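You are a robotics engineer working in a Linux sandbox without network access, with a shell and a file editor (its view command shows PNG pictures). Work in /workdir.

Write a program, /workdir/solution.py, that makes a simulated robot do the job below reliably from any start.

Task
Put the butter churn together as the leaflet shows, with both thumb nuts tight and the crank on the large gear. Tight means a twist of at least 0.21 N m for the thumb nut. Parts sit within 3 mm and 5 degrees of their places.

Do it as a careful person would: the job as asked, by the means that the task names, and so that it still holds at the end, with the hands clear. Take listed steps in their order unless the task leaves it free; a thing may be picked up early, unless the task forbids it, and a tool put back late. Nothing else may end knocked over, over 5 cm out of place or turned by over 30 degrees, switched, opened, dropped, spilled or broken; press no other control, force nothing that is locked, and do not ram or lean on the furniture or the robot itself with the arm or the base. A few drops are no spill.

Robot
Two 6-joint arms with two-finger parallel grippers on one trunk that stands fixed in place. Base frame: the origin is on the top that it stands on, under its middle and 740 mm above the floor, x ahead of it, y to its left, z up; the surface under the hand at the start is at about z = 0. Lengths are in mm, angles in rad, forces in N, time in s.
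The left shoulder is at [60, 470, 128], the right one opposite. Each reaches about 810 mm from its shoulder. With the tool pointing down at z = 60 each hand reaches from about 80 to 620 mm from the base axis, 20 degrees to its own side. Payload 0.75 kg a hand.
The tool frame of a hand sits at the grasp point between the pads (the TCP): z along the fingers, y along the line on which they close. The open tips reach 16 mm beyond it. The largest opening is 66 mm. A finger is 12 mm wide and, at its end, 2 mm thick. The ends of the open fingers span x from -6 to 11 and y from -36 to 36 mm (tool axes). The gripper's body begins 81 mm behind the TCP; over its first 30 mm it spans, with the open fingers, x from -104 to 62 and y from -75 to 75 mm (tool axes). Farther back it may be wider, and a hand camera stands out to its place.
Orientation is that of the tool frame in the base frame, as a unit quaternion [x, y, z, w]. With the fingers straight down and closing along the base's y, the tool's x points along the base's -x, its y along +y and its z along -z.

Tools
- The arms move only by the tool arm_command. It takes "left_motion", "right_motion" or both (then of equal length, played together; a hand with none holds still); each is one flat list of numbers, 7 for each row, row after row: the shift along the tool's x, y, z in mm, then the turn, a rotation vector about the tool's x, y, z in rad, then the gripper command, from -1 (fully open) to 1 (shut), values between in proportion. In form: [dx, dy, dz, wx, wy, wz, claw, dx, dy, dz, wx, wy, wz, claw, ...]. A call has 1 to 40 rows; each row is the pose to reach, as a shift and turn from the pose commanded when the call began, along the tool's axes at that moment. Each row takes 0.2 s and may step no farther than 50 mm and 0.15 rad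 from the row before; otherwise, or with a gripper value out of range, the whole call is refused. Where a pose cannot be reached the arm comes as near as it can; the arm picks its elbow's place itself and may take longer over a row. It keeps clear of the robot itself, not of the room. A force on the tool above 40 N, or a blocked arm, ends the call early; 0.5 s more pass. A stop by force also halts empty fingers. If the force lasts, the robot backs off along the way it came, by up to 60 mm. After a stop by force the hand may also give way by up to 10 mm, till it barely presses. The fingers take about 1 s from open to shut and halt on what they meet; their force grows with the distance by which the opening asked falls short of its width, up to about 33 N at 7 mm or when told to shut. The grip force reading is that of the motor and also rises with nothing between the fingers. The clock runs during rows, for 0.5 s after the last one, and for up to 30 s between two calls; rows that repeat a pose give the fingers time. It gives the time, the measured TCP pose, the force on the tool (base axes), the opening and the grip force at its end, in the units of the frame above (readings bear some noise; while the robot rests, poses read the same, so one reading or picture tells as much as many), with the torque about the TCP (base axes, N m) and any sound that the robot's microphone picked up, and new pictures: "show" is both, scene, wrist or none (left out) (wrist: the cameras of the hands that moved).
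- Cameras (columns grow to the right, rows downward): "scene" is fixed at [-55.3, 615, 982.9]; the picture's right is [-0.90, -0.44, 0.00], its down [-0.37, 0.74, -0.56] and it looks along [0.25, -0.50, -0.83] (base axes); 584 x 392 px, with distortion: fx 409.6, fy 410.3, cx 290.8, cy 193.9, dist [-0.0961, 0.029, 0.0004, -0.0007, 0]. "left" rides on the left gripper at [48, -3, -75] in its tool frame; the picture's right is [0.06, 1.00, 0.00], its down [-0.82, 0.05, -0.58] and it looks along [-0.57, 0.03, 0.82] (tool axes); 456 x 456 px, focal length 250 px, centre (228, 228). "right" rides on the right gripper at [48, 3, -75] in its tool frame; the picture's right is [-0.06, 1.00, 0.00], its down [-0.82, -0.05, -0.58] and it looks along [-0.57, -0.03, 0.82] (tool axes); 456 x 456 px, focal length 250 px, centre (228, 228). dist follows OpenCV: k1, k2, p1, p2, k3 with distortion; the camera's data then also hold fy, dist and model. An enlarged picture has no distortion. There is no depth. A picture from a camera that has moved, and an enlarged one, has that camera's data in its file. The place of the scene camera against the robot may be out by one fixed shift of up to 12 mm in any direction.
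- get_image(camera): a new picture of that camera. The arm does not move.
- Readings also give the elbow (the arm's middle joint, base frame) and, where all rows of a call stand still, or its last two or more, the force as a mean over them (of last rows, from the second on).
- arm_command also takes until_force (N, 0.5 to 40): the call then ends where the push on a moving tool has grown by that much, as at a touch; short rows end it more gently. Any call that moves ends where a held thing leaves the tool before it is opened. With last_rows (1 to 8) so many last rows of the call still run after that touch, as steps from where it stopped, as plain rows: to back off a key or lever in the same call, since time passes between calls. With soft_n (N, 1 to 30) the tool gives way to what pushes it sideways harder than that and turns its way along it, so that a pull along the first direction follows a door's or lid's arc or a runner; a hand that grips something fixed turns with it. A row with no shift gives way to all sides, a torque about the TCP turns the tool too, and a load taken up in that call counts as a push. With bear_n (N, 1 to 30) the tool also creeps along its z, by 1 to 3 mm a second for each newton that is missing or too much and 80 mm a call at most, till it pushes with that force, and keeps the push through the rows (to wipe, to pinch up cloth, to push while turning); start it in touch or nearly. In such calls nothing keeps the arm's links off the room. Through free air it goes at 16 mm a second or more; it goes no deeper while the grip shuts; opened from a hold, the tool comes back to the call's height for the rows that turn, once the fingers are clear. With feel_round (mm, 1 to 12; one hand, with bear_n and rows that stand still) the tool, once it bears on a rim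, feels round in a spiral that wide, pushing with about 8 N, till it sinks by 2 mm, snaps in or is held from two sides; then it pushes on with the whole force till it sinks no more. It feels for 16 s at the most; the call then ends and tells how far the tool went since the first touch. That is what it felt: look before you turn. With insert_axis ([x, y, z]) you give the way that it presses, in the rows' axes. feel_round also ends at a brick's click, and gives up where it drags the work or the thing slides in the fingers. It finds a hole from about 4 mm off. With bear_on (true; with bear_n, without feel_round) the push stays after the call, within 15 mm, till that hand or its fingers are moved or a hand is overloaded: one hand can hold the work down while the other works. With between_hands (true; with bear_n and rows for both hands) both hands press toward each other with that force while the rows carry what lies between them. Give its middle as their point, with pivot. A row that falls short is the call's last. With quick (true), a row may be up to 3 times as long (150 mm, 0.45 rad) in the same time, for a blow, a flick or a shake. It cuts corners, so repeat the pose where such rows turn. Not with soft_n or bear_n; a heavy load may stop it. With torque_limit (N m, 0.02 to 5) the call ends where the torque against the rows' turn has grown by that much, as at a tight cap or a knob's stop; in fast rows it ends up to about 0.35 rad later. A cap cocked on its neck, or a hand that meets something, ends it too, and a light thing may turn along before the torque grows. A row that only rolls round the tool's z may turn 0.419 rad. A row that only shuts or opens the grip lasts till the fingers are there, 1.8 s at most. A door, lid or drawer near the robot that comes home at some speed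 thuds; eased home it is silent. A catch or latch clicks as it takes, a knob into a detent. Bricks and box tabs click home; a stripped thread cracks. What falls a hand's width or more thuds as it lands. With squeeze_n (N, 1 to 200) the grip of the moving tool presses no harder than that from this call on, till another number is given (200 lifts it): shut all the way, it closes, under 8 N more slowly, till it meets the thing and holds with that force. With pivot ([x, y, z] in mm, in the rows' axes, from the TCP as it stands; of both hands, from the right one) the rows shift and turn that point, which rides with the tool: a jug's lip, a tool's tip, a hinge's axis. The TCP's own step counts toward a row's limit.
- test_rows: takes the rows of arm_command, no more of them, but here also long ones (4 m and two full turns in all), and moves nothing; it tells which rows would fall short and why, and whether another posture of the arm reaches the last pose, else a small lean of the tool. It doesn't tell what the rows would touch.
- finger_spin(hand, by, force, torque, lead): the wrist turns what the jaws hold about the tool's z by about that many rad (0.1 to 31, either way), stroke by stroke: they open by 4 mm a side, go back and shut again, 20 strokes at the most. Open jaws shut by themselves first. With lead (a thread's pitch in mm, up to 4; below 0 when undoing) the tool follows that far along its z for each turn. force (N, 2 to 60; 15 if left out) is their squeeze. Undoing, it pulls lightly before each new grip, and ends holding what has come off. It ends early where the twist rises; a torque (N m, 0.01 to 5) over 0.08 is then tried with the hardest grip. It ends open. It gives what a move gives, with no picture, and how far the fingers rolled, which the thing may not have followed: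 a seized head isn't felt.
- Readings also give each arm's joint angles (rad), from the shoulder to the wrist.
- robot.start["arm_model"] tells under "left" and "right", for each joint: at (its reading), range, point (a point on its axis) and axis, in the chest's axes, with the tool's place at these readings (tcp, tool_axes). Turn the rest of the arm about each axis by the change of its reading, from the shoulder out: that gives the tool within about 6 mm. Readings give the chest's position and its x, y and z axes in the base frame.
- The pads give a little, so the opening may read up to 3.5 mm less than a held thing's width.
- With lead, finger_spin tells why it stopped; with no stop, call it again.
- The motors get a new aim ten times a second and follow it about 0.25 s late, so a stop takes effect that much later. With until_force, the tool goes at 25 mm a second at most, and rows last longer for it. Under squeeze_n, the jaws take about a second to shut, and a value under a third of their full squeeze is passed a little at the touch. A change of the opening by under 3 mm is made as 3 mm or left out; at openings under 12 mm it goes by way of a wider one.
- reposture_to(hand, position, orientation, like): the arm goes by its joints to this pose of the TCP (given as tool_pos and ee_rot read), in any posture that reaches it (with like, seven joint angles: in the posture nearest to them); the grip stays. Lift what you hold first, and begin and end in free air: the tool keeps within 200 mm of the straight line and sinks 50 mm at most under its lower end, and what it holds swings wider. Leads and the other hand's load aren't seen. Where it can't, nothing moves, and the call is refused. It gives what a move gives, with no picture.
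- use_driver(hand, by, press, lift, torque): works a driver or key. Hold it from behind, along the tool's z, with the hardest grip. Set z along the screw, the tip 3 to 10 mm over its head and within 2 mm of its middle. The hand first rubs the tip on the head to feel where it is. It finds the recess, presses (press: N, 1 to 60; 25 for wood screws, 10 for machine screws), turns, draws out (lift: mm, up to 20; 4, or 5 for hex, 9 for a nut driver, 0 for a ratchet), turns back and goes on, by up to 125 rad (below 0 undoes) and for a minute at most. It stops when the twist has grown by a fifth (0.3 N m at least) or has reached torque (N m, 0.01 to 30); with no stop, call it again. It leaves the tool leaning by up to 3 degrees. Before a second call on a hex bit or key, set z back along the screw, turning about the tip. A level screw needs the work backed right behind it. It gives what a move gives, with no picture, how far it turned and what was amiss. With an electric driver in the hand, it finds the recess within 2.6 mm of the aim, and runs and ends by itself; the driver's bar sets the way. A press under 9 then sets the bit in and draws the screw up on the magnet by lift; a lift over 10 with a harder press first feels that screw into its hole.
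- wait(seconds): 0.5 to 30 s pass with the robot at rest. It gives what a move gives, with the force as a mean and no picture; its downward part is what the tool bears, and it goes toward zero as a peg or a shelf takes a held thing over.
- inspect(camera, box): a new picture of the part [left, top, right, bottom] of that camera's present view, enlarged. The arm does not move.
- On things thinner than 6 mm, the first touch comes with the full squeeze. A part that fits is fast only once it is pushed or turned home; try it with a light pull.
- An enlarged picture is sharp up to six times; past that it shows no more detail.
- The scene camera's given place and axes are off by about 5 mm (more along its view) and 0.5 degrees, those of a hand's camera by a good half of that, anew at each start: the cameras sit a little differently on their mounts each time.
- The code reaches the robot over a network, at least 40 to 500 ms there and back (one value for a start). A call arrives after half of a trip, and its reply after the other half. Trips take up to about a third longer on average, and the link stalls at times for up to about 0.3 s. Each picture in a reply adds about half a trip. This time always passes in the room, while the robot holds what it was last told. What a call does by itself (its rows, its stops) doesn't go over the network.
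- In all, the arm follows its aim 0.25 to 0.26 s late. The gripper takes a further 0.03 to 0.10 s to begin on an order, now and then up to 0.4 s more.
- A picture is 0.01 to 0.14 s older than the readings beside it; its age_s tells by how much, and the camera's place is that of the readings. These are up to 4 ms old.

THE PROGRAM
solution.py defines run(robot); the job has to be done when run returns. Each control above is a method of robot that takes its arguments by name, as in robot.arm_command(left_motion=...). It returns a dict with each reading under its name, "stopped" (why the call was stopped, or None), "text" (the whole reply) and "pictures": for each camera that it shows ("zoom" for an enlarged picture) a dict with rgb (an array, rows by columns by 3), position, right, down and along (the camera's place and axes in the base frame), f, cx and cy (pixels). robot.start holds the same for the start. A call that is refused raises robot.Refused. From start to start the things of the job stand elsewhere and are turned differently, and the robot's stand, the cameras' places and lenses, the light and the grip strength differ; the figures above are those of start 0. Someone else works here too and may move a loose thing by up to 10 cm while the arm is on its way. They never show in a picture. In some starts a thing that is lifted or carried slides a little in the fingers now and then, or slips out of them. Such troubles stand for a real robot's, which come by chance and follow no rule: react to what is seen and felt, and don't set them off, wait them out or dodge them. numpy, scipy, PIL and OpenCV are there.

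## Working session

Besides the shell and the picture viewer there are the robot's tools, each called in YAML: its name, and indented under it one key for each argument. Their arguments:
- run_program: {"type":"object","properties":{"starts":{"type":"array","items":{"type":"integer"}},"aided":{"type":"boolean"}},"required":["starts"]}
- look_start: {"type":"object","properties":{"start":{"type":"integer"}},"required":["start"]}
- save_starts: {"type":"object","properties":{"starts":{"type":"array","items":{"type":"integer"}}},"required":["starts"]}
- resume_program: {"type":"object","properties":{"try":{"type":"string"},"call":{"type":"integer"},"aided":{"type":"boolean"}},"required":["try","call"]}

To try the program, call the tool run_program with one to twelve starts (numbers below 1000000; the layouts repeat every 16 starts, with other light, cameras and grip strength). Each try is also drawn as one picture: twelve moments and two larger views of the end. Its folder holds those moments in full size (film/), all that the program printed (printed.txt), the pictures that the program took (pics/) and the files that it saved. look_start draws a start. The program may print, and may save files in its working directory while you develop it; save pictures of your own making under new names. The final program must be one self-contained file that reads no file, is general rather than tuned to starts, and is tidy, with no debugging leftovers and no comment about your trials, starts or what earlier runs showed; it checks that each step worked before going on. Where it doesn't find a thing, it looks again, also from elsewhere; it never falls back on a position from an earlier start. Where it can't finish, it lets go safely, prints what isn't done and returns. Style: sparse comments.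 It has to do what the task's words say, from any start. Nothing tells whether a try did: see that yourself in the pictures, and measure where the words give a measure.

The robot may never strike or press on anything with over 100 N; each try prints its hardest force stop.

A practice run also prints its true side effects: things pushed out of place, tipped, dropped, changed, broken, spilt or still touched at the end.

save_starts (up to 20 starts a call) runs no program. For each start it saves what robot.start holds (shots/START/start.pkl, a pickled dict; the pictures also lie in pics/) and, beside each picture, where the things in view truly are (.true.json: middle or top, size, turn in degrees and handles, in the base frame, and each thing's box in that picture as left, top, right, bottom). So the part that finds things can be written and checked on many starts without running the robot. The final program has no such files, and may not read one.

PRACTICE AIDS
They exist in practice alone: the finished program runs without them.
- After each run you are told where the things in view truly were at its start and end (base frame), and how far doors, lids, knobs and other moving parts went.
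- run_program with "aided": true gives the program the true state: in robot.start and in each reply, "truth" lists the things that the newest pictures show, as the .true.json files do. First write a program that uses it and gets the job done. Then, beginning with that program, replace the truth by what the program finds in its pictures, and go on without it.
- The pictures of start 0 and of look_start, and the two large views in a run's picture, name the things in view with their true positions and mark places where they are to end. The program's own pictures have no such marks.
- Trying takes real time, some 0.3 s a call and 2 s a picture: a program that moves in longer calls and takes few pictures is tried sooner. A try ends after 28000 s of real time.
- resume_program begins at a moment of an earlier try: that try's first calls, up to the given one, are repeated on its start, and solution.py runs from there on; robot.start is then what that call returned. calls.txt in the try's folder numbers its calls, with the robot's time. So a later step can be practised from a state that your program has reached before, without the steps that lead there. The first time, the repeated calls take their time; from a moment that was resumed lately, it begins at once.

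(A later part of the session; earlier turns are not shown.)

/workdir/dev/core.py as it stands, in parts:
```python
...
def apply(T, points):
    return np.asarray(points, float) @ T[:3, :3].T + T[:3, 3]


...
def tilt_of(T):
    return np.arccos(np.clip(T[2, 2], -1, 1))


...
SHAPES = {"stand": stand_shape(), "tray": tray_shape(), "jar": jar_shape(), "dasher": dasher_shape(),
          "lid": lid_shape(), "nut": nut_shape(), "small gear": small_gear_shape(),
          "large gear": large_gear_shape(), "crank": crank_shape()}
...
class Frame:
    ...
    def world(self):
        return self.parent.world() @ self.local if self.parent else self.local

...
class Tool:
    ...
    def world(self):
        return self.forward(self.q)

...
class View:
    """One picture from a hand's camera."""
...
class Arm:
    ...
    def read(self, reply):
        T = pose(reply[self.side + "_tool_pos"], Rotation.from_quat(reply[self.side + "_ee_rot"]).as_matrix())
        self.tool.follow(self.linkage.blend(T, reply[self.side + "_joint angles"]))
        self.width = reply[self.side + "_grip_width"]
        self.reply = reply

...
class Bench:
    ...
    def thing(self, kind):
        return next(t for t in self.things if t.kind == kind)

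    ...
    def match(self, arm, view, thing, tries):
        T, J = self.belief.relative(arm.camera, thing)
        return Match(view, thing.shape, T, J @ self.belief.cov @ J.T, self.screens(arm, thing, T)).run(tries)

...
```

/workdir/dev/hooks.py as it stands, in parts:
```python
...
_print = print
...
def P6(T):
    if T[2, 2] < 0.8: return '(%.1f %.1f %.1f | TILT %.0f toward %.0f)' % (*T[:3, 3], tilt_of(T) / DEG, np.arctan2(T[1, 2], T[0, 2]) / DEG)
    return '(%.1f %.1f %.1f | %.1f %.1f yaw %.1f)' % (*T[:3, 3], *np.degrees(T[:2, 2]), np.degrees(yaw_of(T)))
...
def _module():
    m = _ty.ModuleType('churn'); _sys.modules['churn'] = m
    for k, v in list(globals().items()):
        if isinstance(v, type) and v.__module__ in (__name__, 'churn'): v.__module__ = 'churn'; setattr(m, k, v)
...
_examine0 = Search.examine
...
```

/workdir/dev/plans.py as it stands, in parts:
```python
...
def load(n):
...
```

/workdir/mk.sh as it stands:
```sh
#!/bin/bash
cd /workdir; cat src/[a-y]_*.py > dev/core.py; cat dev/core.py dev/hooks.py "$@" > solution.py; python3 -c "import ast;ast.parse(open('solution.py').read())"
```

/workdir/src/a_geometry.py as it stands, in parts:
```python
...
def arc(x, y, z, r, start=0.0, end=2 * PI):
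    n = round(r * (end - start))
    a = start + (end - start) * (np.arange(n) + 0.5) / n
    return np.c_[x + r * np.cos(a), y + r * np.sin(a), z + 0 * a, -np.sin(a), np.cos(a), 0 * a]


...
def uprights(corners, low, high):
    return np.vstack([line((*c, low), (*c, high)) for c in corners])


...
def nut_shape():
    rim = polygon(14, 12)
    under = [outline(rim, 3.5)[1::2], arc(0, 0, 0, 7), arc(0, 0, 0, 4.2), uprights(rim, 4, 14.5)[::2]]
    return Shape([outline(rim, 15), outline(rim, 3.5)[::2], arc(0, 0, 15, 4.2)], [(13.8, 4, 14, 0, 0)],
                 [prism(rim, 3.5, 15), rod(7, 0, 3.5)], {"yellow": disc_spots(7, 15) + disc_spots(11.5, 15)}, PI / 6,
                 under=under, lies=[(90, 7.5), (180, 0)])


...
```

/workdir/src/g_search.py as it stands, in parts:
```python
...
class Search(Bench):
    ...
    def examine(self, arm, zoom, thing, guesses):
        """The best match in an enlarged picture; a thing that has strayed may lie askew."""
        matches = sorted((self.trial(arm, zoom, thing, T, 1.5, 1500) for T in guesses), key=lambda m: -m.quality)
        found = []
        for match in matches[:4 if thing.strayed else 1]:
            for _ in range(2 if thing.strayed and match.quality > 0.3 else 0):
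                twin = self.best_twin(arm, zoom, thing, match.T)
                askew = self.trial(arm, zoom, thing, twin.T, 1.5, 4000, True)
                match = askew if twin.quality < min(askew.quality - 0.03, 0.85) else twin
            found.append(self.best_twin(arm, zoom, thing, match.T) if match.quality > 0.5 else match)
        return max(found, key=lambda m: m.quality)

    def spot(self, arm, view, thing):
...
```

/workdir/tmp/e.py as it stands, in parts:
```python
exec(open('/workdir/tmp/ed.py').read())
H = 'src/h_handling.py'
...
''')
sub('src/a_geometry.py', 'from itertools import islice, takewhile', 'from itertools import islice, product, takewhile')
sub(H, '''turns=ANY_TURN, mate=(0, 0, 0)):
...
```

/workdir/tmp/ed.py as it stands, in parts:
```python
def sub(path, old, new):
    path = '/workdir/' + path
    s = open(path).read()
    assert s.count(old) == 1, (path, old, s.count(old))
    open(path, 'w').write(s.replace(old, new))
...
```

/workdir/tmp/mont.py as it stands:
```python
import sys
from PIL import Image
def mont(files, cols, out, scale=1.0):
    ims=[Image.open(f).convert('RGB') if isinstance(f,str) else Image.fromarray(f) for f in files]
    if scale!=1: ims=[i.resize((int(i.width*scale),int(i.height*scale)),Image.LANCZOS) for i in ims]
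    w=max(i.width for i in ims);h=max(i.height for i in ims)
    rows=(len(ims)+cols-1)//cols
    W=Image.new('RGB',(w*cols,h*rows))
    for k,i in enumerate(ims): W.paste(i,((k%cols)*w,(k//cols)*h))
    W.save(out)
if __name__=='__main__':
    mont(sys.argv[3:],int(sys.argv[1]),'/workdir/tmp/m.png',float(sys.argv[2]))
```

```bash
cd /workdir && cat src/i_churn.py src/z_run.py dev/hooks.py dev/main.py ev.sh show.sh
```

```text
# ---------------------------------------------------------------- the job

class Churn(Hands):
    LID_Z = SHOULDER_Z - SPIGOT - 0.3
    NUT_DOWN, NUT_START, PITCH = LID_Z + LID_TOP, 154.5, 1.25
    SWING, FACET, TIGHT, AWKWARD = 7 * PI / 8, PI / 4, 0.34, 9.3

    def __init__(self, robot):
        super().__init__(robot)
        self.stand, self.lid, self.dasher, self.jar, *self.nuts, self.small, self.large, self.crank = self.things[:9]
        self.posts = [-POST_X, POST_X]

    # Bringing a part to its seat.

    def route_of(self, part, seat):
        """A plan, and the place on the table where it is to end if it does not lead to the seat."""
        plan = min((self.plan(arm, part, seat) for arm in self.arms), key=lambda p: p[0])
        if plan[0] > self.AWKWARD:
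            cost, first, rest = self.relay(part, seat)
            if cost < plan[0]:
                return first, rest
        if plan[0] == np.inf:
            raise Trouble("the %s cannot be taken hold of" % part.kind)
        return plan, None

    def fetch(self, part, seat):
        """Pick a part up, after righting it or putting it within reach if need be; gives the arm that holds it."""
        for _ in range(5):
            if tilt_of(part.world()) > 35 * DEG:
                self.right(part)
                continue
            (_, hold, grasp, arm), rest = self.route_of(part, seat)
            self.pick(arm, part, hold, grasp, max(seat.entry + 12 if part.fitted else 0, 30))
            if rest is None:
                return arm
            self.place(arm, rest)
            self.look(arm)
        raise Trouble("the %s cannot be brought within reach" % part.kind)

    def sits(self, arm, part, seat):
        """Look whether a part that has been let go is in its seat."""
        for doubt in (0, 3, 6):
            if doubt:
                part.loosen(spread(doubt, doubt, doubt, 2 * doubt))
                T = self.vantage(arm, seat.centre()[:3, 3], 200 + part.shape.radius, 15 * DEG, RNG.uniform(-PI, PI))
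                if T is not None:
                    self.travel(arm, T)
            if self.watch(arm, seat, part)[part]:
                misfit = seat.misfit(part.world())
                if norm(misfit[:3, 3]) < 2.5 and tilt_of(misfit) < 4 * DEG:
                    return True
                if doubt:
                    return False
        self.lose(part, "is not in its place")

    def empty_hands(self):
        for arm in self.arms:
            if arm.held:
                self.set_down(arm)

    def fit(self, part, seat_of):
        """One go at a part; True once it is seen to sit."""
        self.find_missing()
        self.empty_hands()
        self.find_missing()
        seat = seat_of()
        arm = self.fetch(part, seat)
        self.place(arm, seat)
        return self.sits(arm, part, seat)

    # The seats.

    def jar_seat(self):
        depth = BASE_Z - RECESS_Z
        return Seat(self.stand, (0, 0, RECESS_Z), depth, [(depth - 0.3, None)])

    def dasher_seat(self):
        return Seat(self.stand, (0, 0, RECESS_Z + JAR_FLOOR), JAR_TOP - JAR_FLOOR)

    def lid_seat(self):
        shaft = RECESS_Z + JAR_FLOOR + DASHER_TOP - self.LID_Z
        rims = [(shaft - 1.5, self.dasher), (STUD_Z - self.LID_Z - SPIGOT - 1.5, None)]
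        return Seat(self.stand, (0, 0, self.LID_Z), shaft, rims, (0, PI))

    def nut_seat(self, post):
        return Seat(self.stand, (post, 0, self.NUT_START), STUD_Z - self.NUT_START, [(STUD_Z - self.NUT_START - 1, None)])

    def small_seat(self):
        height = self.NUT_DOWN - RECESS_Z - JAR_FLOOR
        entry = DASHER_TOP - height
        return Seat(self.dasher, (0, 0, height), entry, [(entry - 0.5, None)], np.arange(4) * PI / 2)

    def large_seat(self):
        phase = (PI - yaw_of(inv(self.lid.world()) @ self.small.world()) * SMALL_TEETH) / LARGE_TEETH
        entry = PIN_TOP - LID_TOP
        return Seat(self.lid, (0, PIN_Y, LID_TOP), entry, [(entry - 0.5, None)], phase + np.arange(LARGE_TEETH) * 2 * PI / LARGE_TEETH)

    def crank_seat(self):
        return Seat(self.large, (0, 0, HUB_TOP), 13.6, [(13, None)], np.arange(4) * PI / 2, flat(CRANK_HOLE, 0, 0))

    # The thumb nuts.

    def spare_reach(self, arm, post):
        T = pose(apply(self.stand.world(), (post, 0, self.NUT_START + 32)) - arm.tool.errors[9:12], pointing(0))
        return arm.linkage.stretch(T)

    def screwing_arm(self, post):
        return max(self.arms, key=lambda arm: self.spare_reach(arm, post))

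    def draw_near(self, k):
        """Slide the stand a little by a stud, if no hand can stand upright over that."""
        self.find_missing()
        post = self.posts[k]
        arm = self.screwing_arm(post)
        spare = self.spare_reach(arm, post)
        if spare > 7:
            return True
        way = (arm.linkage.shoulder - apply(self.stand.world(), (post, 0, 0))) * (1, 1, 0)
        hold = Hold((post, 0, self.NUT_DOWN + 4), 8, spare=18)
        cost, _, grasp, _ = self.plan(arm, self.stand, None, [hold])
        if cost == np.inf:
            raise Trouble("a post is out of reach")
        self.seize(arm, self.stand, hold, grasp)
        start = arm.tool.world()
        arm.straight(pose(way / norm(way) * min(1.1 * (14 - spare), 30)) @ start, 2, False)
        arm.relax()
        arm.grip(hold.opening)
        self.stand.local = pose((arm.tool.world() - start)[:3, 3] * (1, 1, 0)) @ self.stand.local
        self.stand.loosen(spread(2, 0, 0, 6), pose((post, 0, 0)))
        arm.rise(40)
        self.look(arm)
        return False

    def straddle(self, arm, nut, angle):
        """Stand the open fingers upright round the nut, with the wrist rolled to angle."""
        arm.roll(angle, 0.4)
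        for doubt in (1, 0.3):
            self.stand.loosen(spread(doubt, 0, 0, doubt))
            nut.loosen(spread(0, 0.4 * doubt, 0, 8 * doubt))
            if not any(self.watch(arm, self.nut_seat(nut.local[0, 3]), nut).values()):
                self.lose(self.stand, "is not where it was")
            if doubt == 1:
                upright = pointing(yaw_of(arm.tool.world() @ pose(R=rot_y(PI))))
                arm.settle(pose(apply(nut.world(), (0, 0, 21)), upright), 0.8)

    def tighten(self, arm):
        """Turn on in small steps with the hardest grip; gives the greatest twist."""
        arm.grip(0, squeeze_n=200)
        peak = 0.0
        for _ in range(28):
            if peak < self.TIGHT and arm.roll(arm.command[5] + 0.04, 0.02):
                peak = max(peak, arm.twist())
        arm.roll(arm.tool.q[5] + arm.sag[5], 0.1)
        return peak

    def screw(self, k):
        """Run a nut down its stud stroke by stroke, and tighten it."""
        self.find_missing()
        nut, post = self.nuts[k], self.posts[k]
        arm, hold = self.screwing_arm(post), Hold((0, 0, 5), 27, spare=11, pad=0, leans=[0])
        arm.grip(hold.opening)
        room = self.room(arm)
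        T = min((nut.world() @ grasp for _, grasp in hold.grasps()),
                key=lambda T: room.cost(T) + norm(arm.tool.inverse(T) - arm.tool.q))
        self.travel(arm, raised(T, 18))
        self.look(arm)
        self.watch(arm, self.nut_seat(post), nut)
        nut.put(self.stand, flat(post, 0, nut.local[2, 3], yaw_of(nut.local)), spread(0.2, 1, 0.5, 5))
        arm.settle(pose(apply(nut.world(), (0, 0, 34)), T[:3, :3]), 1.5)
        arm.straight(pose(apply(nut.world(), (0, 0, 21)), T[:3, :3]), 5)
        snug = False
        for _ in range(16):
            self.straddle(arm, nut, wrap(arm.tool.q[5], self.FACET) - self.FACET if snug else -self.SWING)
            left, start = nut.local[2, 3] - self.NUT_DOWN, arm.tool.q[5]
            if snug:
                twist = self.tighten(arm)
                done, snug = twist > 0.29 and left < 2, twist > 0.15
            else:
                arm.grip(0, squeeze_n=20)
                done, snug = False, not arm.roll(self.SWING, 0.2 if left > 2.5 else 0.12, torque_limit=0.1)
            turned = arm.tool.q[5] - start
            nut.local = nut.local @ flat(0, 0, -self.PITCH * turned / (2 * PI), -turned)
            arm.grip(hold.opening)
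            if done:
                arm.rise(30)
                arm.zero()
                return True
        raise Trouble("the nut does not come tight")

    # The steps.

    def begin(self):
        for arm in self.arms:
            self.park(arm)
        self.survey(self.things)
        self.things = [thing for thing in self.things if thing.known or thing.kind != "tray"]
        return True

    def fit_lid(self):
        if not self.fit(self.lid, self.lid_seat):
            return False
        shaft = flat(*self.lid.local[:2, 3], RECESS_Z + JAR_FLOOR, yaw_of(self.dasher.local))
        self.dasher.put(self.stand, shaft, spread(0.5, 0.5, 0.1, 4))
        self.posts.sort(key=lambda x: apply(self.stand.world(), (x, 0, 0))[1])
        self.nuts.sort(key=lambda nut: nut.world()[1, 3])
        return True

    def fit_nut(self, k):
        return self.fit(self.nuts[k], partial(self.nut_seat, self.posts[k]))

    def fit_small_gear(self):
        self.dasher.loosen(spread(0.4, 0, 0, 6))
        return self.fit(self.small, self.small_seat)

    def steps(self):
        yield "find the parts", self.begin
        yield "put the jar in the stand", partial(self.fit, self.jar, self.jar_seat)
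        yield "put the dasher in the jar", partial(self.fit, self.dasher, self.dasher_seat)
        yield "put the lid on", self.fit_lid
        for k, which in enumerate(("first", "second")):
            yield "reach the %s stud" % which, partial(self.draw_near, k)
            yield "put on the %s thumb nut" % which, partial(self.fit_nut, k)
            yield "tighten the %s thumb nut" % which, partial(self.screw, k)
        yield "put on the small gear", self.fit_small_gear
        yield "put on the large gear", partial(self.fit, self.large, self.large_seat)
        yield "put on the crank", partial(self.fit, self.crank, self.crank_seat)

    def recover(self):
        """After a mishap: find out what the hands still hold, and bring them clear."""
        for arm in self.arms:
            if arm.held and arm.width < 1.5:
                arm.held.forget()
                arm.held = None
            if arm.held or arm.tool.world()[2, 3] < 300:
                arm.relax()
                if not arm.held and arm.opening == 0:
                    arm.grip(min(arm.width + 14, arm.WIDEST))
                arm.rise(40)

    def persist(self, name, attempt, goes=8):
        """Try a step till it is seen to have worked, each time a little differently."""
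        mishap = False
        for go in range(goes):
            self.whim = min(go, 2)
            try:
                if mishap:
                    self.recover()
                mishap = False
                if attempt():
                    return
            except (Trouble, self.robot.Refused) as trouble:
                print("Could not yet %s: %s" % (name, trouble))
                mishap = True
        raise Halt("no try worked")

    def withdraw(self):
        """Set down whatever is still held, and bring both hands clear."""
        self.recover()
        self.empty_hands()
        for arm in self.arms:
            self.park(arm)
        return True


def run(robot):
    churn = Churn(robot)
    steps = list(churn.steps())
    try:
        while steps:
            churn.persist(*steps[0])
            del steps[0]
    except Halt as halt:
        print("Stopped, as %s. Not done: %s." % (halt, "; ".join(name for name, _ in steps)))
    try:
        churn.persist("withdraw", churn.withdraw, 4)
    except Halt:
        print("The hands could not be brought to rest.")
    if not steps:
        print("The churn is assembled.")


# ================= dev hooks
import pickle as _pk, time as _tm, os as _os
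_print = print
_log = [None]
def print(*a, **k):
    if _log[0] is None: _log[0] = open('log.txt', 'w', buffering=1)
    _print(*a, file=_log[0], **k)
np.set_printoptions(precision=2, suppress=True, linewidth=170)
NAMES={'churn stand':'stand','churn jar':'jar','churn dasher':'dasher','churn lid':'lid','small gear':'small gear','large gear':'large gear','churn crank':'crank','thumb nut':'nut','grey prep tray':'tray','teal prep tray':'tray'}
class Logged:
    def __init__(s, robot, n=0):
        s.r = robot; s.start = robot.start; s.Refused = robot.Refused; s.n = n; s.truth = {}; s.note(robot.start); s.last = robot.start
    def note(s, o):
        for t in o.get('truth') or []:
            if t['name'] in NAMES:
                key = t['name'] + (str(t['centre'][1] > 100) if t['name'] == 'thumb nut' else '')
                s.truth[key] = t
    def __getattr__(s, name):
        f = getattr(s.r, name)
        def g(**kw):
            s.n += 1
            out = f(**kw); s.note(out); s.last = out
            if out.get('stopped'): print('  !! STOP', s.n, out['stopped'])
            extra = [l for l in out['text'].split('\n') if not l.startswith(('clock', 'left_', 'right_', 'chest', 'left joints', 'right joints', 'truth')) and 'times; it has' not in l]
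            if extra and name not in ('get_image', 'inspect'): print('  >>', s.n, name, ' | '.join(extra)[:500])
            return out
        return g
    def __getstate__(s): return {}
    def __setstate__(s, d): pass
def P6(T):
    if T[2, 2] < 0.8: return '(%.1f %.1f %.1f | TILT %.0f toward %.0f)' % (*T[:3, 3], tilt_of(T) / DEG, np.arctan2(T[1, 2], T[0, 2]) / DEG)
    return '(%.1f %.1f %.1f | %.1f %.1f yaw %.1f)' % (*T[:3, 3], *np.degrees(T[:2, 2]), np.degrees(yaw_of(T)))
DRAW = True
_cnt = [0]
_match0 = Bench.match
def _match(self, arm, view, thing, tries):
    m = _match0(self, arm, view, thing, tries)
    if len(m.edges) >= 30:
        d = step_of(inv(m.guess) @ m.T)
        print('    %d see %s %s f%d n%d q%.2f m%.2f' % (self.robot.n, arm.side[0], thing.kind, view.f, len(m.edges), m.quality, m.crown), d[:3], np.degrees(d[3:]))
        overlay(self, view, m)
        DUMP.append((thing.kind, m.T, m.quality, view.f, int(view.rgb.sum()), self.robot.n, arm.side, thing.parent is arm.tool, thing.fitted, m.edges))
    return m
DUMP = []
def overlay(self, view, m):
    if not hasattr(view, 'ov'): view.ov = cv2.resize(view.rgb, None, fx=2, fy=2, interpolation=cv2.INTER_CUBIC); view.n = self.robot.n
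    for u in view.pixels(apply(m.T, m.edges[:, :3])):
        cv2.circle(view.ov, (int(u[0] * 32 + 8), int(u[1] * 32 + 8)), 14, (0, 255, 0) if m.quality > .55 else (255, 0, 255), -1, cv2.LINE_AA, 4)
    cv2.imwrite('ov%04d.jpg' % view.n, view.ov[..., ::-1], [1, 88])
Bench.match = _match
import sys as _sys, types as _ty
def _module():
    m = _ty.ModuleType('churn'); _sys.modules['churn'] = m
    for k, v in list(globals().items()):
        if isinstance(v, type) and v.__module__ in (__name__, 'churn'): v.__module__ = 'churn'; setattr(m, k, v)
def checkpoint(obj, name):
    _module(); _pk.dump(DUMP, open('matches.pkl', 'wb'))
    _pk.dump((obj, obj.robot.n), open('ck_%s.pkl' % name, 'wb')); print('== CHECKPOINT', name, 'call', obj.robot.n)
def restore(robot, path):
    _module()
    obj, n = _pk.load(open(path, 'rb')); r = Logged(robot, n); obj.robot = r
    for a in obj.arms: a.robot = r
    for t in obj.things: t.shape = SHAPES[t.kind]; t.__dict__.setdefault('strayed', False)
    return obj
def seed_truth(B):
    for key, t in B.robot.truth.items():
        if key in B.seeded: continue
        th = next(x for x in B.things if x.kind == NAMES[t['name']] and not x.known); B.seeded[key] = th
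        z = 4 if th.kind not in ('stand', 'tray') and t['foot_top_z'][0] > 2 else 0
        big = th.kind in ('stand', 'tray')
        th.put(None, flat(*t['centre'][:2], z, t['yaw'] * DEG), spread(1, .1 if big else .5, .03 if big else .5, 1)); th.known = True
MOVES = []
_follow0 = Arm.follow
def _follow(self, path, pace=28.0, learn=True):
    q0, c0, s0 = self.tool.q.copy(), self.command.copy(), self.sag.copy()
    r = _follow0(self, path, pace, learn)
    MOVES.append((self.side, self.robot.n, q0, c0, s0, np.array(path[-1]), self.command.copy(), self.tool.q.copy(), learn, self.held.kind if self.held else None))
    if VERBOSE: print('      %d want' % self.robot.n, ((path[-1] - q0) * 1000).round(0), 'miss', ((self.tool.q - path[-1]) * 1000).round(1), 'e', ((self.command - self.tool.q) * 1000).round(0))
    return r
VERBOSE = False
Arm.follow = _follow
_dip0 = Hands.dip
def _dip(self, arm, seat, yaw, height):
    o = self.offset(arm, seat, yaw); r = _dip0(self, arm, seat, yaw, height); n = self.offset(arm, seat, yaw)
    print('    %d dip to %.1f from' % (self.robot.n, height), o * (1, 1, 1, 57.3), 'got', n * (1, 1, 1, 57.3), )
    return r
Hands.dip = _dip
_trial0 = Search.trial
def _trial(self, arm, view, thing, T, slack, *a):
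    m = _trial0(self, arm, view, thing, T, slack, *a)
    if TRIES and view.f > 260 and (slack > 1 and m.quality > .45): print('      %d try %s f%d n%d q%.2f c%.2f' % (self.robot.n, thing.kind, view.f, len(m.edges), m.quality, m.crown), P6(arm.camera.world() @ m.T))
    return m
Search.trial = _trial
_twin0 = Search.best_twin
def _twin(self, arm, view, thing, T):
    m = _twin0(self, arm, view, thing, T)
    if TRIES: print('      %d twin %s q%.2f c%.2f' % (self.robot.n, thing.kind, m.quality, m.crown), P6(arm.camera.world() @ m.T))
    return m
Search.best_twin = _twin
_spot0 = Search.spot
def _spot(self, arm, view, thing):
    r = _spot0(self, arm, view, thing)
    if r: print('  %d FOUND %s' % (self.robot.n, thing.kind), P6(thing.world()))
    return r
Search.spot = _spot
def errors(B):
    out = []
    for t in B.things:
        tr = [x for x in B.robot.truth.values() if NAMES[x['name']] == t.kind]
        if not t.known or not tr: out.append('%s %s' % (t.kind, 'MISSING' if not t.known else '?')); continue
        W = t.world(); x = min(tr, key=lambda x: norm(W[:2, 3] - x['centre'][:2]))
        out.append('%s %.0f/%.0f' % (t.kind[:5], norm(W[:2, 3] - x['centre'][:2]), wrap(yaw_of(W) / DEG - x['yaw'], t.shape.period / DEG or 1)))
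    return ' '.join(out)
TROUBLES = []
_tinit = Trouble.__init__
def _ti(self, *a):
    _tinit(self, *a); TROUBLES.append(a[0][:60]); print('  ## TROUBLE', *a)
Trouble.__init__ = _ti
def trace(cls, name, fmt):
    f = getattr(cls, name)
    def g(self, *a, **k):
        r = f(self, *a, **k); print('  [%s] %d' % (name, self.robot.n), fmt(self, r, *a)); return r
    setattr(cls, name, g)
trace(Hands, 'plan', lambda s, r, arm, part, *a: '%s %s cost %.1f' % (arm.side, part.kind, r[0]) + (' lean %.0f yaw %.0f' % (180 - tilt_of(r[2]) / DEG, yaw_of(part.world() @ r[2] @ pose(R=rot_y(PI))) / DEG) if r[1] else ''))
trace(Hands, 'seize', lambda s, r, arm, part, hold, grasp: 'w %.1f gf %.1f' % (arm.width, arm.reply[arm.side + '_grip_force']) + ' off %s' % (step_of(inv(part.world() @ grasp) @ arm.tool.world()) * (1, 1, 1, 57, 57, 57)))
trace(Hands, 'gauge', lambda s, r, arm: '%s w %.1f in hand %s' % (r, arm.width, P6(inv(arm.held.local) @ pose(R=rot_y(PI)))))
trace(Hands, 'lower', lambda s, r, arm, seat, yaw: P6(seat.misfit(arm.held.world())))
trace(Hands, 'approach', lambda s, r, arm, seat: P6(seat.misfit(arm.held.world())) + ' want yaw %.0f' % (r / DEG))
trace(Churn, 'sits', lambda s, r, arm, part, seat: '%s %s %s' % (part.kind, r, P6(seat.misfit(part.world()))))
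trace(Churn, 'tighten', lambda s, r, arm: 'peak %.2f w %.1f' % (r, arm.width))
trace(Hands, 'scrub', lambda s, r, arm, seat, yaw, h, rad: 'r %.1f %s' % (rad, s.offset(arm, seat, yaw) * (1, 1, 1, 57.3)))
TRIES = False
_examine0 = Search.examine
def _examine(self, arm, zoom, thing, guesses):
    m = _examine0(self, arm, zoom, thing, guesses); overlay(self, zoom, m)
    print('    %d examine %s f%d n%d q%.2f' % (self.robot.n, thing.kind, zoom.f, len(m.edges), m.quality), P6(arm.camera.world() @ m.T))
    if thing.strayed: _pk.dump((self, arm.side, zoom.rgb, zoom.f, zoom.centre, self.things.index(thing), guesses), open('ex%04d.pkl' % self.robot.n, 'wb')) if _module() is None else 0
    return m
Search.examine = _examine
RESUME = None
KEYS = 'survey jar dasher lid reach0 nut0 screw0 reach1 nut1 screw1 smallgear largegear crank'.split()
def run(robot):
    try:
        go(robot)
    except Exception:
        import traceback; print(traceback.format_exc()); _print('FAILED', TROUBLES, traceback.format_exc()[-300:])
        _pk.dump(DUMP, open('matches.pkl', 'wb'))
def go(robot):
    if RESUME:
        B = restore(robot, '/workdir/runs/%s/ck_%s.pkl' % RESUME); skip = RESUME[1]
    else:
        B = Churn(Logged(robot)); skip = None
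    for key, (name, step) in zip(KEYS, B.steps()):
        if skip:
            if key == skip: skip = None
            continue
        print('=== STEP', name, B.robot.n)
        B.persist(name, step)
        checkpoint(B, key)
        if key == globals().get('STOP'): return
    B.persist('withdraw', B.withdraw, 4)
    _print('DONE', B.robot.n, 'calls, clock', B.robot.last['clock'], 'troubles', TROUBLES)
#!/bin/bash
# ev.sh run from to : events without vision lines
W=190 /workdir/show.sh $1 | awk -v a=${2:-0} -v b=${3:-99999} '{n=0; for(i=1;i<=5;i++) if ($i ~ /^[0-9]+$/) {n=$i; break}; if (n) last=n; if (last>=a && last<=b) print}' | grep -v "${X:- see \| try \| twin \|FOUND\|CHECKP\|>> \|^   nut \|^   twist}" | cut -c1-${C:-140}
#!/bin/bash
# show.sh [run] : filtered log
d=${1:-$(ls -d /workdir/runs/* | tail -1)}; [ -d "$d" ] || d=/workdir/runs/$d; f=$d/log.txt; [ -f $f ] || f=$d/printed.txt; grep -v "see . tray" $f | cut -c1-${W:-200}
```

resume_program:
  try: "027_start8"
  call: 49

```text
start 8: the program ran to its end; ended at 526 s after 217 calls; force stops 0; side effects: none; picture: runs/029_start8/film.png
truly, at the start (base frame, mm): churn stand middle [408.0, -63.0, 82.0], turned -76.0 degrees; churn jar middle [406.0, 306.0, 64.0], turned -65.0 degrees; churn dasher middle [249.0, 379.0, 77.0], turned -85.0 degrees; churn lid middle [430.0, -340.0, 22.0], turned -90.0 degrees; small gear middle [334.0, -398.0, 14.0], turned 14.0 degrees; large gear middle [298.0, -265.0, 22.0], turned -90.0 degrees; churn crank middle [277.0, -402.0, 26.0], turned 81.0 degrees; thumb nut middle [307.0, 277.0, 12.0], turned 42.0 degrees; thumb nut middle [343.0, -448.0, 12.0], turned 106.0 degrees; teal prep tray middle [333.0, 333.0, 6.0], turned -65.0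 degrees; grey prep tray middle [368.0, -340.0, 6.0], turned -90.0 degrees; napkin middle [326.0, -634.0, 18.0], its own corners [[304.0, -635.0, 1.0], [259.0, -707.0, 1.0], [353.0, -636.0, 1.0], [361.0, -510.0, 3.0]], 23% lying open
truly, at the end (base frame, mm): churn stand middle [408.0, -63.0, 82.0], turned -76.0 degrees; churn jar middle [406.0, 306.0, 64.0], turned -65.0 degrees; churn dasher middle [249.0, 379.0, 77.0], turned -85.0 degrees; churn lid middle [431.0, -339.0, 22.0], turned -90.0 degrees; small gear middle [248.0, -176.0, 10.0], turned 135.0 degrees; large gear middle [298.0, -265.0, 22.0], turned -90.0 degrees; churn crank middle [194.0, -150.0, 22.0], turned 77.0 degrees; thumb nut middle [228.0, 147.0, 8.0], turned 153.0 degrees; thumb nut middle [344.0, -448.0, 12.0], turned 106.0 degrees; teal prep tray middle [333.0, 333.0, 6.0], turned -65.0 degrees; grey prep tray middle [369.0, -339.0, 6.0], turned -90.0 degrees
tumbled nut (265.5 151.6 8.7 | TILT 92 toward -146) 84
   righted (232.7 149.8 0.2 | -0.1 -0.0 yaw 2.7) 122
tumbled small gear (195.6 -135.7 13.7 | TILT 127 toward 34) 160
   righted (252.8 -175.0 -0.8 | 0.3 0.1 yaw 134.9) 194
tumbled crank (203.8 -137.1 17.3 | TILT 91 toward 105) 230
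   righted (198.7 -149.0 11.3 | TILT 177 toward 67) 264
  TROUBLE crank the crank has tipped over where it cannot be taken hold of 264
```

View /workdir/runs/029_start8/film.png

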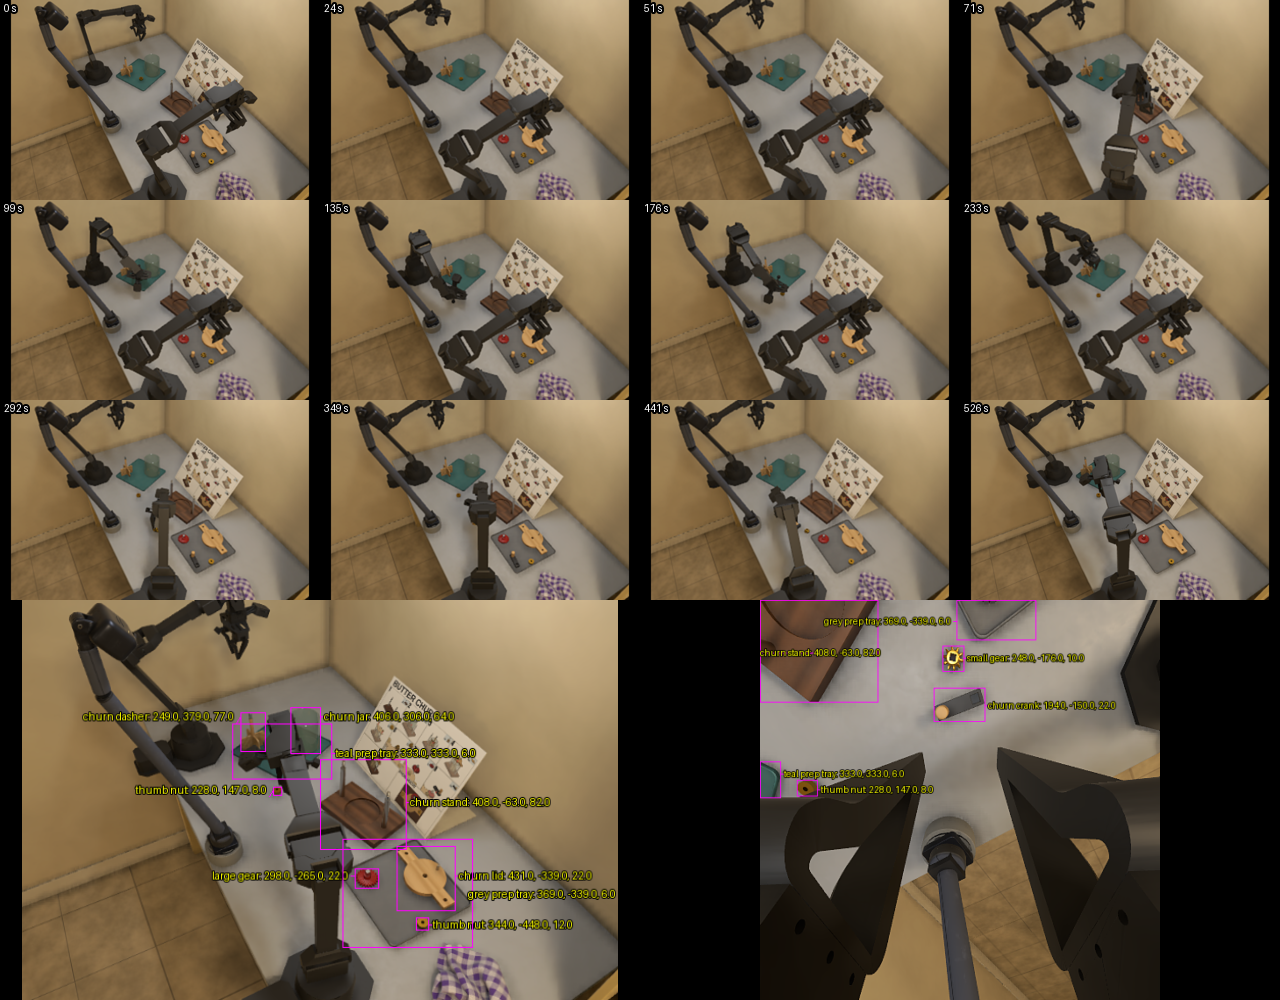

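```bash
cd /workdir && X='NONE' ./ev.sh 029_start8 225 270; ls runs/029_start8 | grep ex
```

```text
    229 see r stand f250 n105 q0.99 m0.00 [-0.32  0.23  0.02] [0.05 0.01 0.09]
    229 see r lid f250 n162 q0.95 m0.57 [-0.24  0.02 -0.16] [-0.03 -0.09  0.01]
    229 see r small gear f250 n86 q0.92 m0.55 [ 0.11 -0.38 -0.06] [-0.02  0.04 -0.07]
    229 see r large gear f250 n114 q0.93 m0.41 [ 0.02  0.08 -0.04] [0.   0.06 0.03]
    230 examine crank f876 n340 q0.89 (203.8 -137.0 17.3 | TILT 91 toward 105)
  230 FOUND crank (203.8 -137.1 17.3 | TILT 91 toward 105)
== CHECKPOINT tippedcrank1 call 230
  [plan] 230 left crank cost 8.7 lean 59 yaw -75
  [plan] 230 right crank cost 7.6 lean 53 yaw 105
    234 see r stand f250 n111 q0.77 m0.00 [-0.34 -0.22 -0.28] [-0.05 -0.02  0.06]
    234 see r small gear f250 n177 q0.89 m0.68 [-0.47 -0.28 -1.2 ] [-0.16  0.14  0.03]
    234 see r crank f250 n181 q0.86 m0.67 [1.37 6.21 0.04] [-0.48 -0.1  -0.96]
    235 see r crank f670 n281 q0.70 m0.62 [-0.21  0.61 -0.19] [-0.32 -0.03  0.28]
    237 see r crank f522 n360 q0.85 m0.59 [-0.24  0.84 -0.17] [-1.21 -0.01 -0.15]
  [seize] 242 w 16.3 gf 32.9 off [-0.6  -0.45  0.8   0.24 -0.07  0.04]
    244 see r crank f359 n330 q0.76 m0.46 [-0.14 -1.93  0.36] [-1.71 -0.61 -2.2 ]
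  [gauge] 244 True w 16.3 in hand (26.2 -5.5 36.4 | TILT 55 toward -88)
    248 see r crank f356 n330 q0.77 m0.40 [ 0.07  0.61 -0.24] [-0.25  0.12 -0.05]
  [gauge] 248 True w 16.3 in hand (26.0 -6.2 36.7 | TILT 55 toward -88)
    249 see r crank f250 n313 q0.83 m0.36 [-0.07 -0.11  0.01] [-0.07  0.17  0.39]
    251 see r crank f299 n328 q0.76 m0.35 [ 0.04 -0.09  0.05] [-0.04 -0.09 -0.22]
  [approach] 251 (1.0 0.0 15.8 | -0.2 -0.3 yaw 75.0) want yaw 75
    253 see r crank f296 n326 q0.73 m0.37 [-0.07  0.22 -0.08] [-0.04  0.11  0.38]
    255 see r crank f297 n323 q0.77 m0.39 [ 0.01 -0.17  0.04] [-0.02 -0.03 -0.21]
    257 see r crank f334 n320 q0.75 m0.31 [ 0.07 -0.22  0.1 ] [-0.04 -0.19 -0.45]
  [lower] 257 (0.4 0.8 0.5 | 0.3 -0.4 yaw 74.6)
    263 see r stand f250 n139 q0.94 m0.00 [-0.3   0.09 -0.32] [ 0.   -0.03 -0.06]
    263 see r small gear f250 n108 q0.84 m0.74 [ 0.54 -0.47 -0.12] [-0.17 -0.18  0.04]
    264 examine crank f965 n316 q0.91 (198.7 -149.0 11.4 | TILT 177 toward 68)
  264 FOUND crank (198.7 -149.0 11.3 | TILT 177 toward 67)
  [plan] 264 left crank cost inf
  [plan] 264 right crank cost inf
  ## TROUBLE the crank has tipped over where it cannot be taken hold of
ex0084.pkl
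ex0122.pkl
ex0160.pkl
ex0194.pkl
ex0230.pkl
ex0264.pkl
```

```bash
cd /workdir && python3 tmp/mont.py 3 0.5 runs/029_start8/ov0084.jpg runs/029_start8/ov0122.jpg runs/029_start8/ov0160.jpg runs/029_start8/ov0194.jpg runs/029_start8/ov0230.jpg runs/029_start8/ov0264.jpg; cat dev/offl.py
```

```text
import sys, glob, json, pickle, types
src = open('/workdir/dev/core.py').read() + open('/workdir/dev/hooks.py').read().replace("def print(*a, **k):", "def _unused(*a, **k):")
exec(src)
def picture(path):
    d = json.load(open(path[:-4] + '.json')); d['rgb'] = cv2.imread(path)[..., ::-1].copy(); return d
def pics(run):
    out = {}
    for p in sorted(glob.glob('/workdir/runs/%s/pics/*.png' % run)):
        if 'scene' not in p:
            out[int(cv2.imread(p).sum())] = p
    return out
def ck(run, name):
    _module(); B, n = pickle.load(open('/workdir/runs/%s/ck_%s.pkl' % (run, name), 'rb'))
    for t in B.things: t.shape = SHAPES[t.kind]
    return B
def draw(view, T, edges, scale=2, col=(0, 255, 0), im=None):
    if im is None: im = cv2.resize(view.rgb, None, fx=scale, fy=scale, interpolation=cv2.INTER_CUBIC)
    for u in view.pixels(apply(T, edges[:, :3])):
        cv2.circle(im, (int((u[0] + .5) * scale * 16 - 8), int((u[1] + .5) * scale * 16 - 8)), 14, col, -1, cv2.LINE_AA, 4)
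    return im
def save(ims, cols):
    while len(ims) % cols: ims.append(ims[0] * 0)
    cv2.imwrite('/workdir/tmp/m.png', np.vstack([np.hstack(ims[i:i + cols]) for i in range(0, len(ims), cols)])[..., ::-1])
```

View /workdir/tmp/m.png

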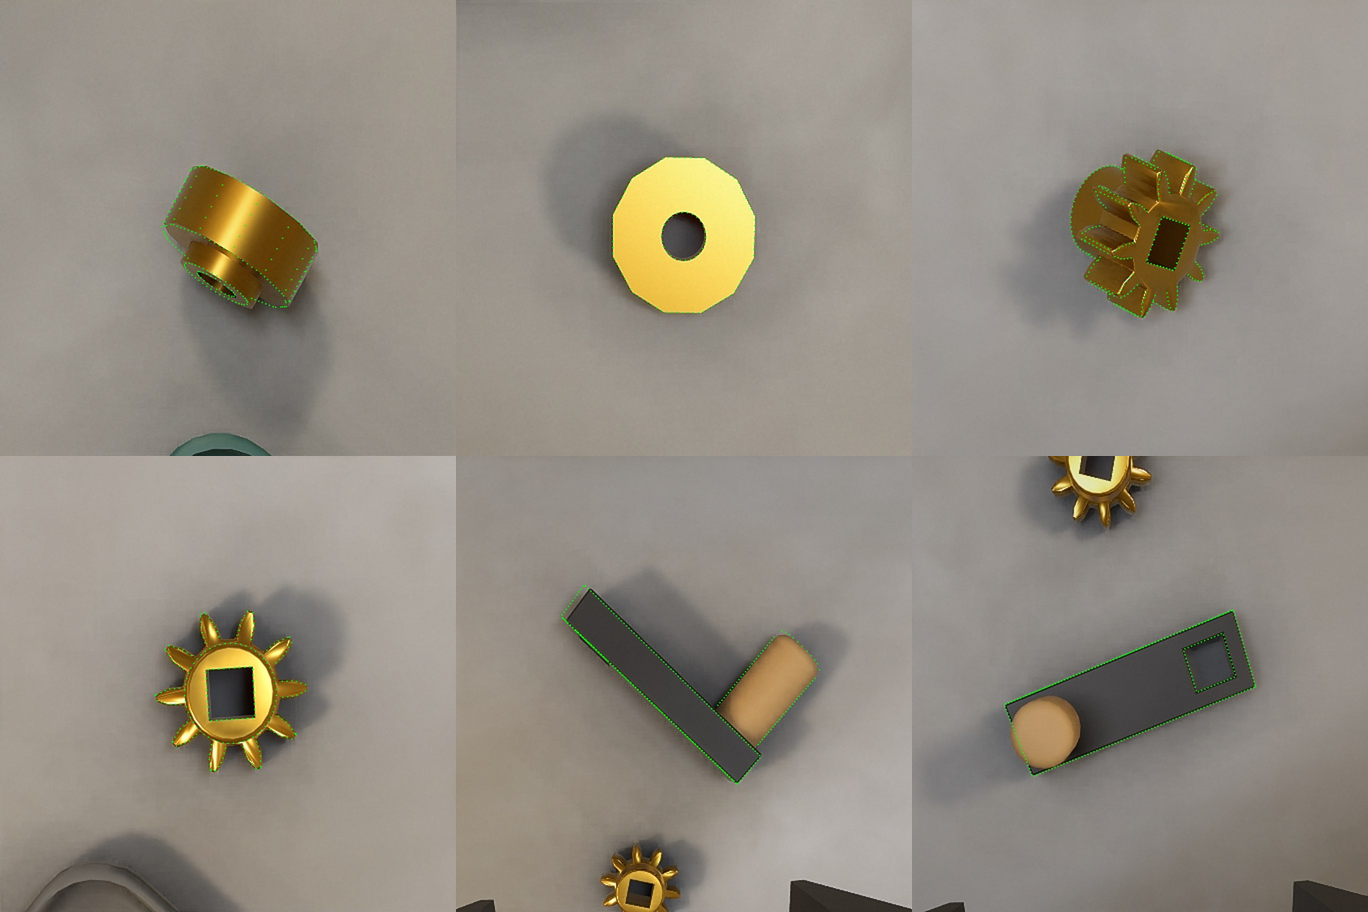

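```bash
cd /workdir && cat tmp/ed.py && cat > tmp/e1.py <<'EOF'
exec(open('/workdir/tmp/ed.py').read())
sub('src/g_search.py', '''        return max(found, key=lambda m: m.quality)
''', '''        for match in found:
            T = arm.camera.world() @ match.T
            match.quality -= 0.03 * (tilt_of(T) > 1) + 0.02 * max(-5 - apply(T, thing.shape.points)[:, 2].min(), 0)
        return max(found, key=lambda m: m.quality)
''')
EOF
python3 tmp/e1.py && ./mk.sh dev/main.py && cat > tmp/exoff.py <<'EOF'
exec(open('/workdir/dev/offl.py').read())
_module()
import os; os.chdir('/workdir/tmp')
class R: n = 0
ims = []
for f in sys.argv[1:]:
    B, side, rgb, fo, centre, k, guesses = pickle.load(open('/workdir/' + f, 'rb'))
    B.robot = R()
    for t in B.things: t.shape = SHAPES[t.kind]
    arm = next(a for a in B.arms if a.side == side)
    v = View(dict(rgb=rgb, f=fo, cx=centre[0] + .5, cy=centre[1] + .5))
    for rep in range(2):
        m = _examine0(B, arm, v, B.things[k], guesses)
        _print(f, B.things[k].kind, '%.2f' % m.quality, P6(arm.camera.world() @ m.T))
EOF
time python3 tmp/exoff.py runs/029_start8/ex*.pkl
```

```text
def sub(path, old, new):
    path = '/workdir/' + path
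    s = open(path).read()
    assert s.count(old) == 1, (path, old, s.count(old))
    open(path, 'w').write(s.replace(old, new))
def between(path, a, b, new):
    path = '/workdir/' + path
    s = open(path).read()
    i = s.index(a); j = s.index(b, i) if b else len(s)
    open(path, 'w').write(s[:i] + new + s[j:])
runs/029_start8/ex0084.pkl nut 0.74 (265.5 151.6 8.8 | TILT 92 toward -146)
runs/029_start8/ex0084.pkl nut 0.69 (265.4 151.6 8.1 | TILT 92 toward -146)
runs/029_start8/ex0122.pkl nut 1.00 (232.7 149.8 0.2 | -0.0 -0.0 yaw 2.7)
runs/029_start8/ex0122.pkl nut 1.00 (232.7 149.8 0.2 | -0.0 -0.0 yaw 2.7)
runs/029_start8/ex0160.pkl small gear 0.78 (195.6 -135.7 13.4 | TILT 127 toward 35)
runs/029_start8/ex0160.pkl small gear 0.78 (195.6 -135.7 13.4 | TILT 127 toward 35)
runs/029_start8/ex0194.pkl small gear 0.92 (252.8 -175.0 -0.8 | 0.3 0.1 yaw 134.9)
runs/029_start8/ex0194.pkl small gear 0.91 (252.8 -175.0 -0.9 | 0.3 0.1 yaw 134.9)
runs/029_start8/ex0230.pkl crank 0.85 (203.8 -137.0 17.0 | TILT 91 toward 105)
runs/029_start8/ex0230.pkl crank 0.85 (203.8 -137.0 17.1 | TILT 91 toward 105)
runs/029_start8/ex0264.pkl crank 0.86 (198.8 -148.7 0.2 | -0.6 -0.6 yaw 77.0)
runs/029_start8/ex0264.pkl crank 0.86 (198.8 -148.7 0.2 | -0.6 -0.6 yaw 77.0)
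real	1m31.858s
user	1m30.606s
sys	0m1.238s
```

```bash
cd /workdir && cat > tmp/e1.py <<'EOF'
exec(open('/workdir/tmp/ed.py').read())
sub('src/a_geometry.py', ''', arc(0, 0, 0, 4.2), uprights(rim, 4, 14.5)[::2]]''', ''', arc(0, 0, 0, 4.2)]''')
EOF
python3 tmp/e1.py && ./mk.sh dev/main.py && python3 tmp/exoff.py runs/029_start8/ex0084.pkl
```

```text
runs/029_start8/ex0084.pkl nut 0.77 (265.5 151.7 9.0 | TILT 92 toward -146)
runs/029_start8/ex0084.pkl nut 0.76 (265.1 151.9 7.3 | TILT 92 toward -147)
```

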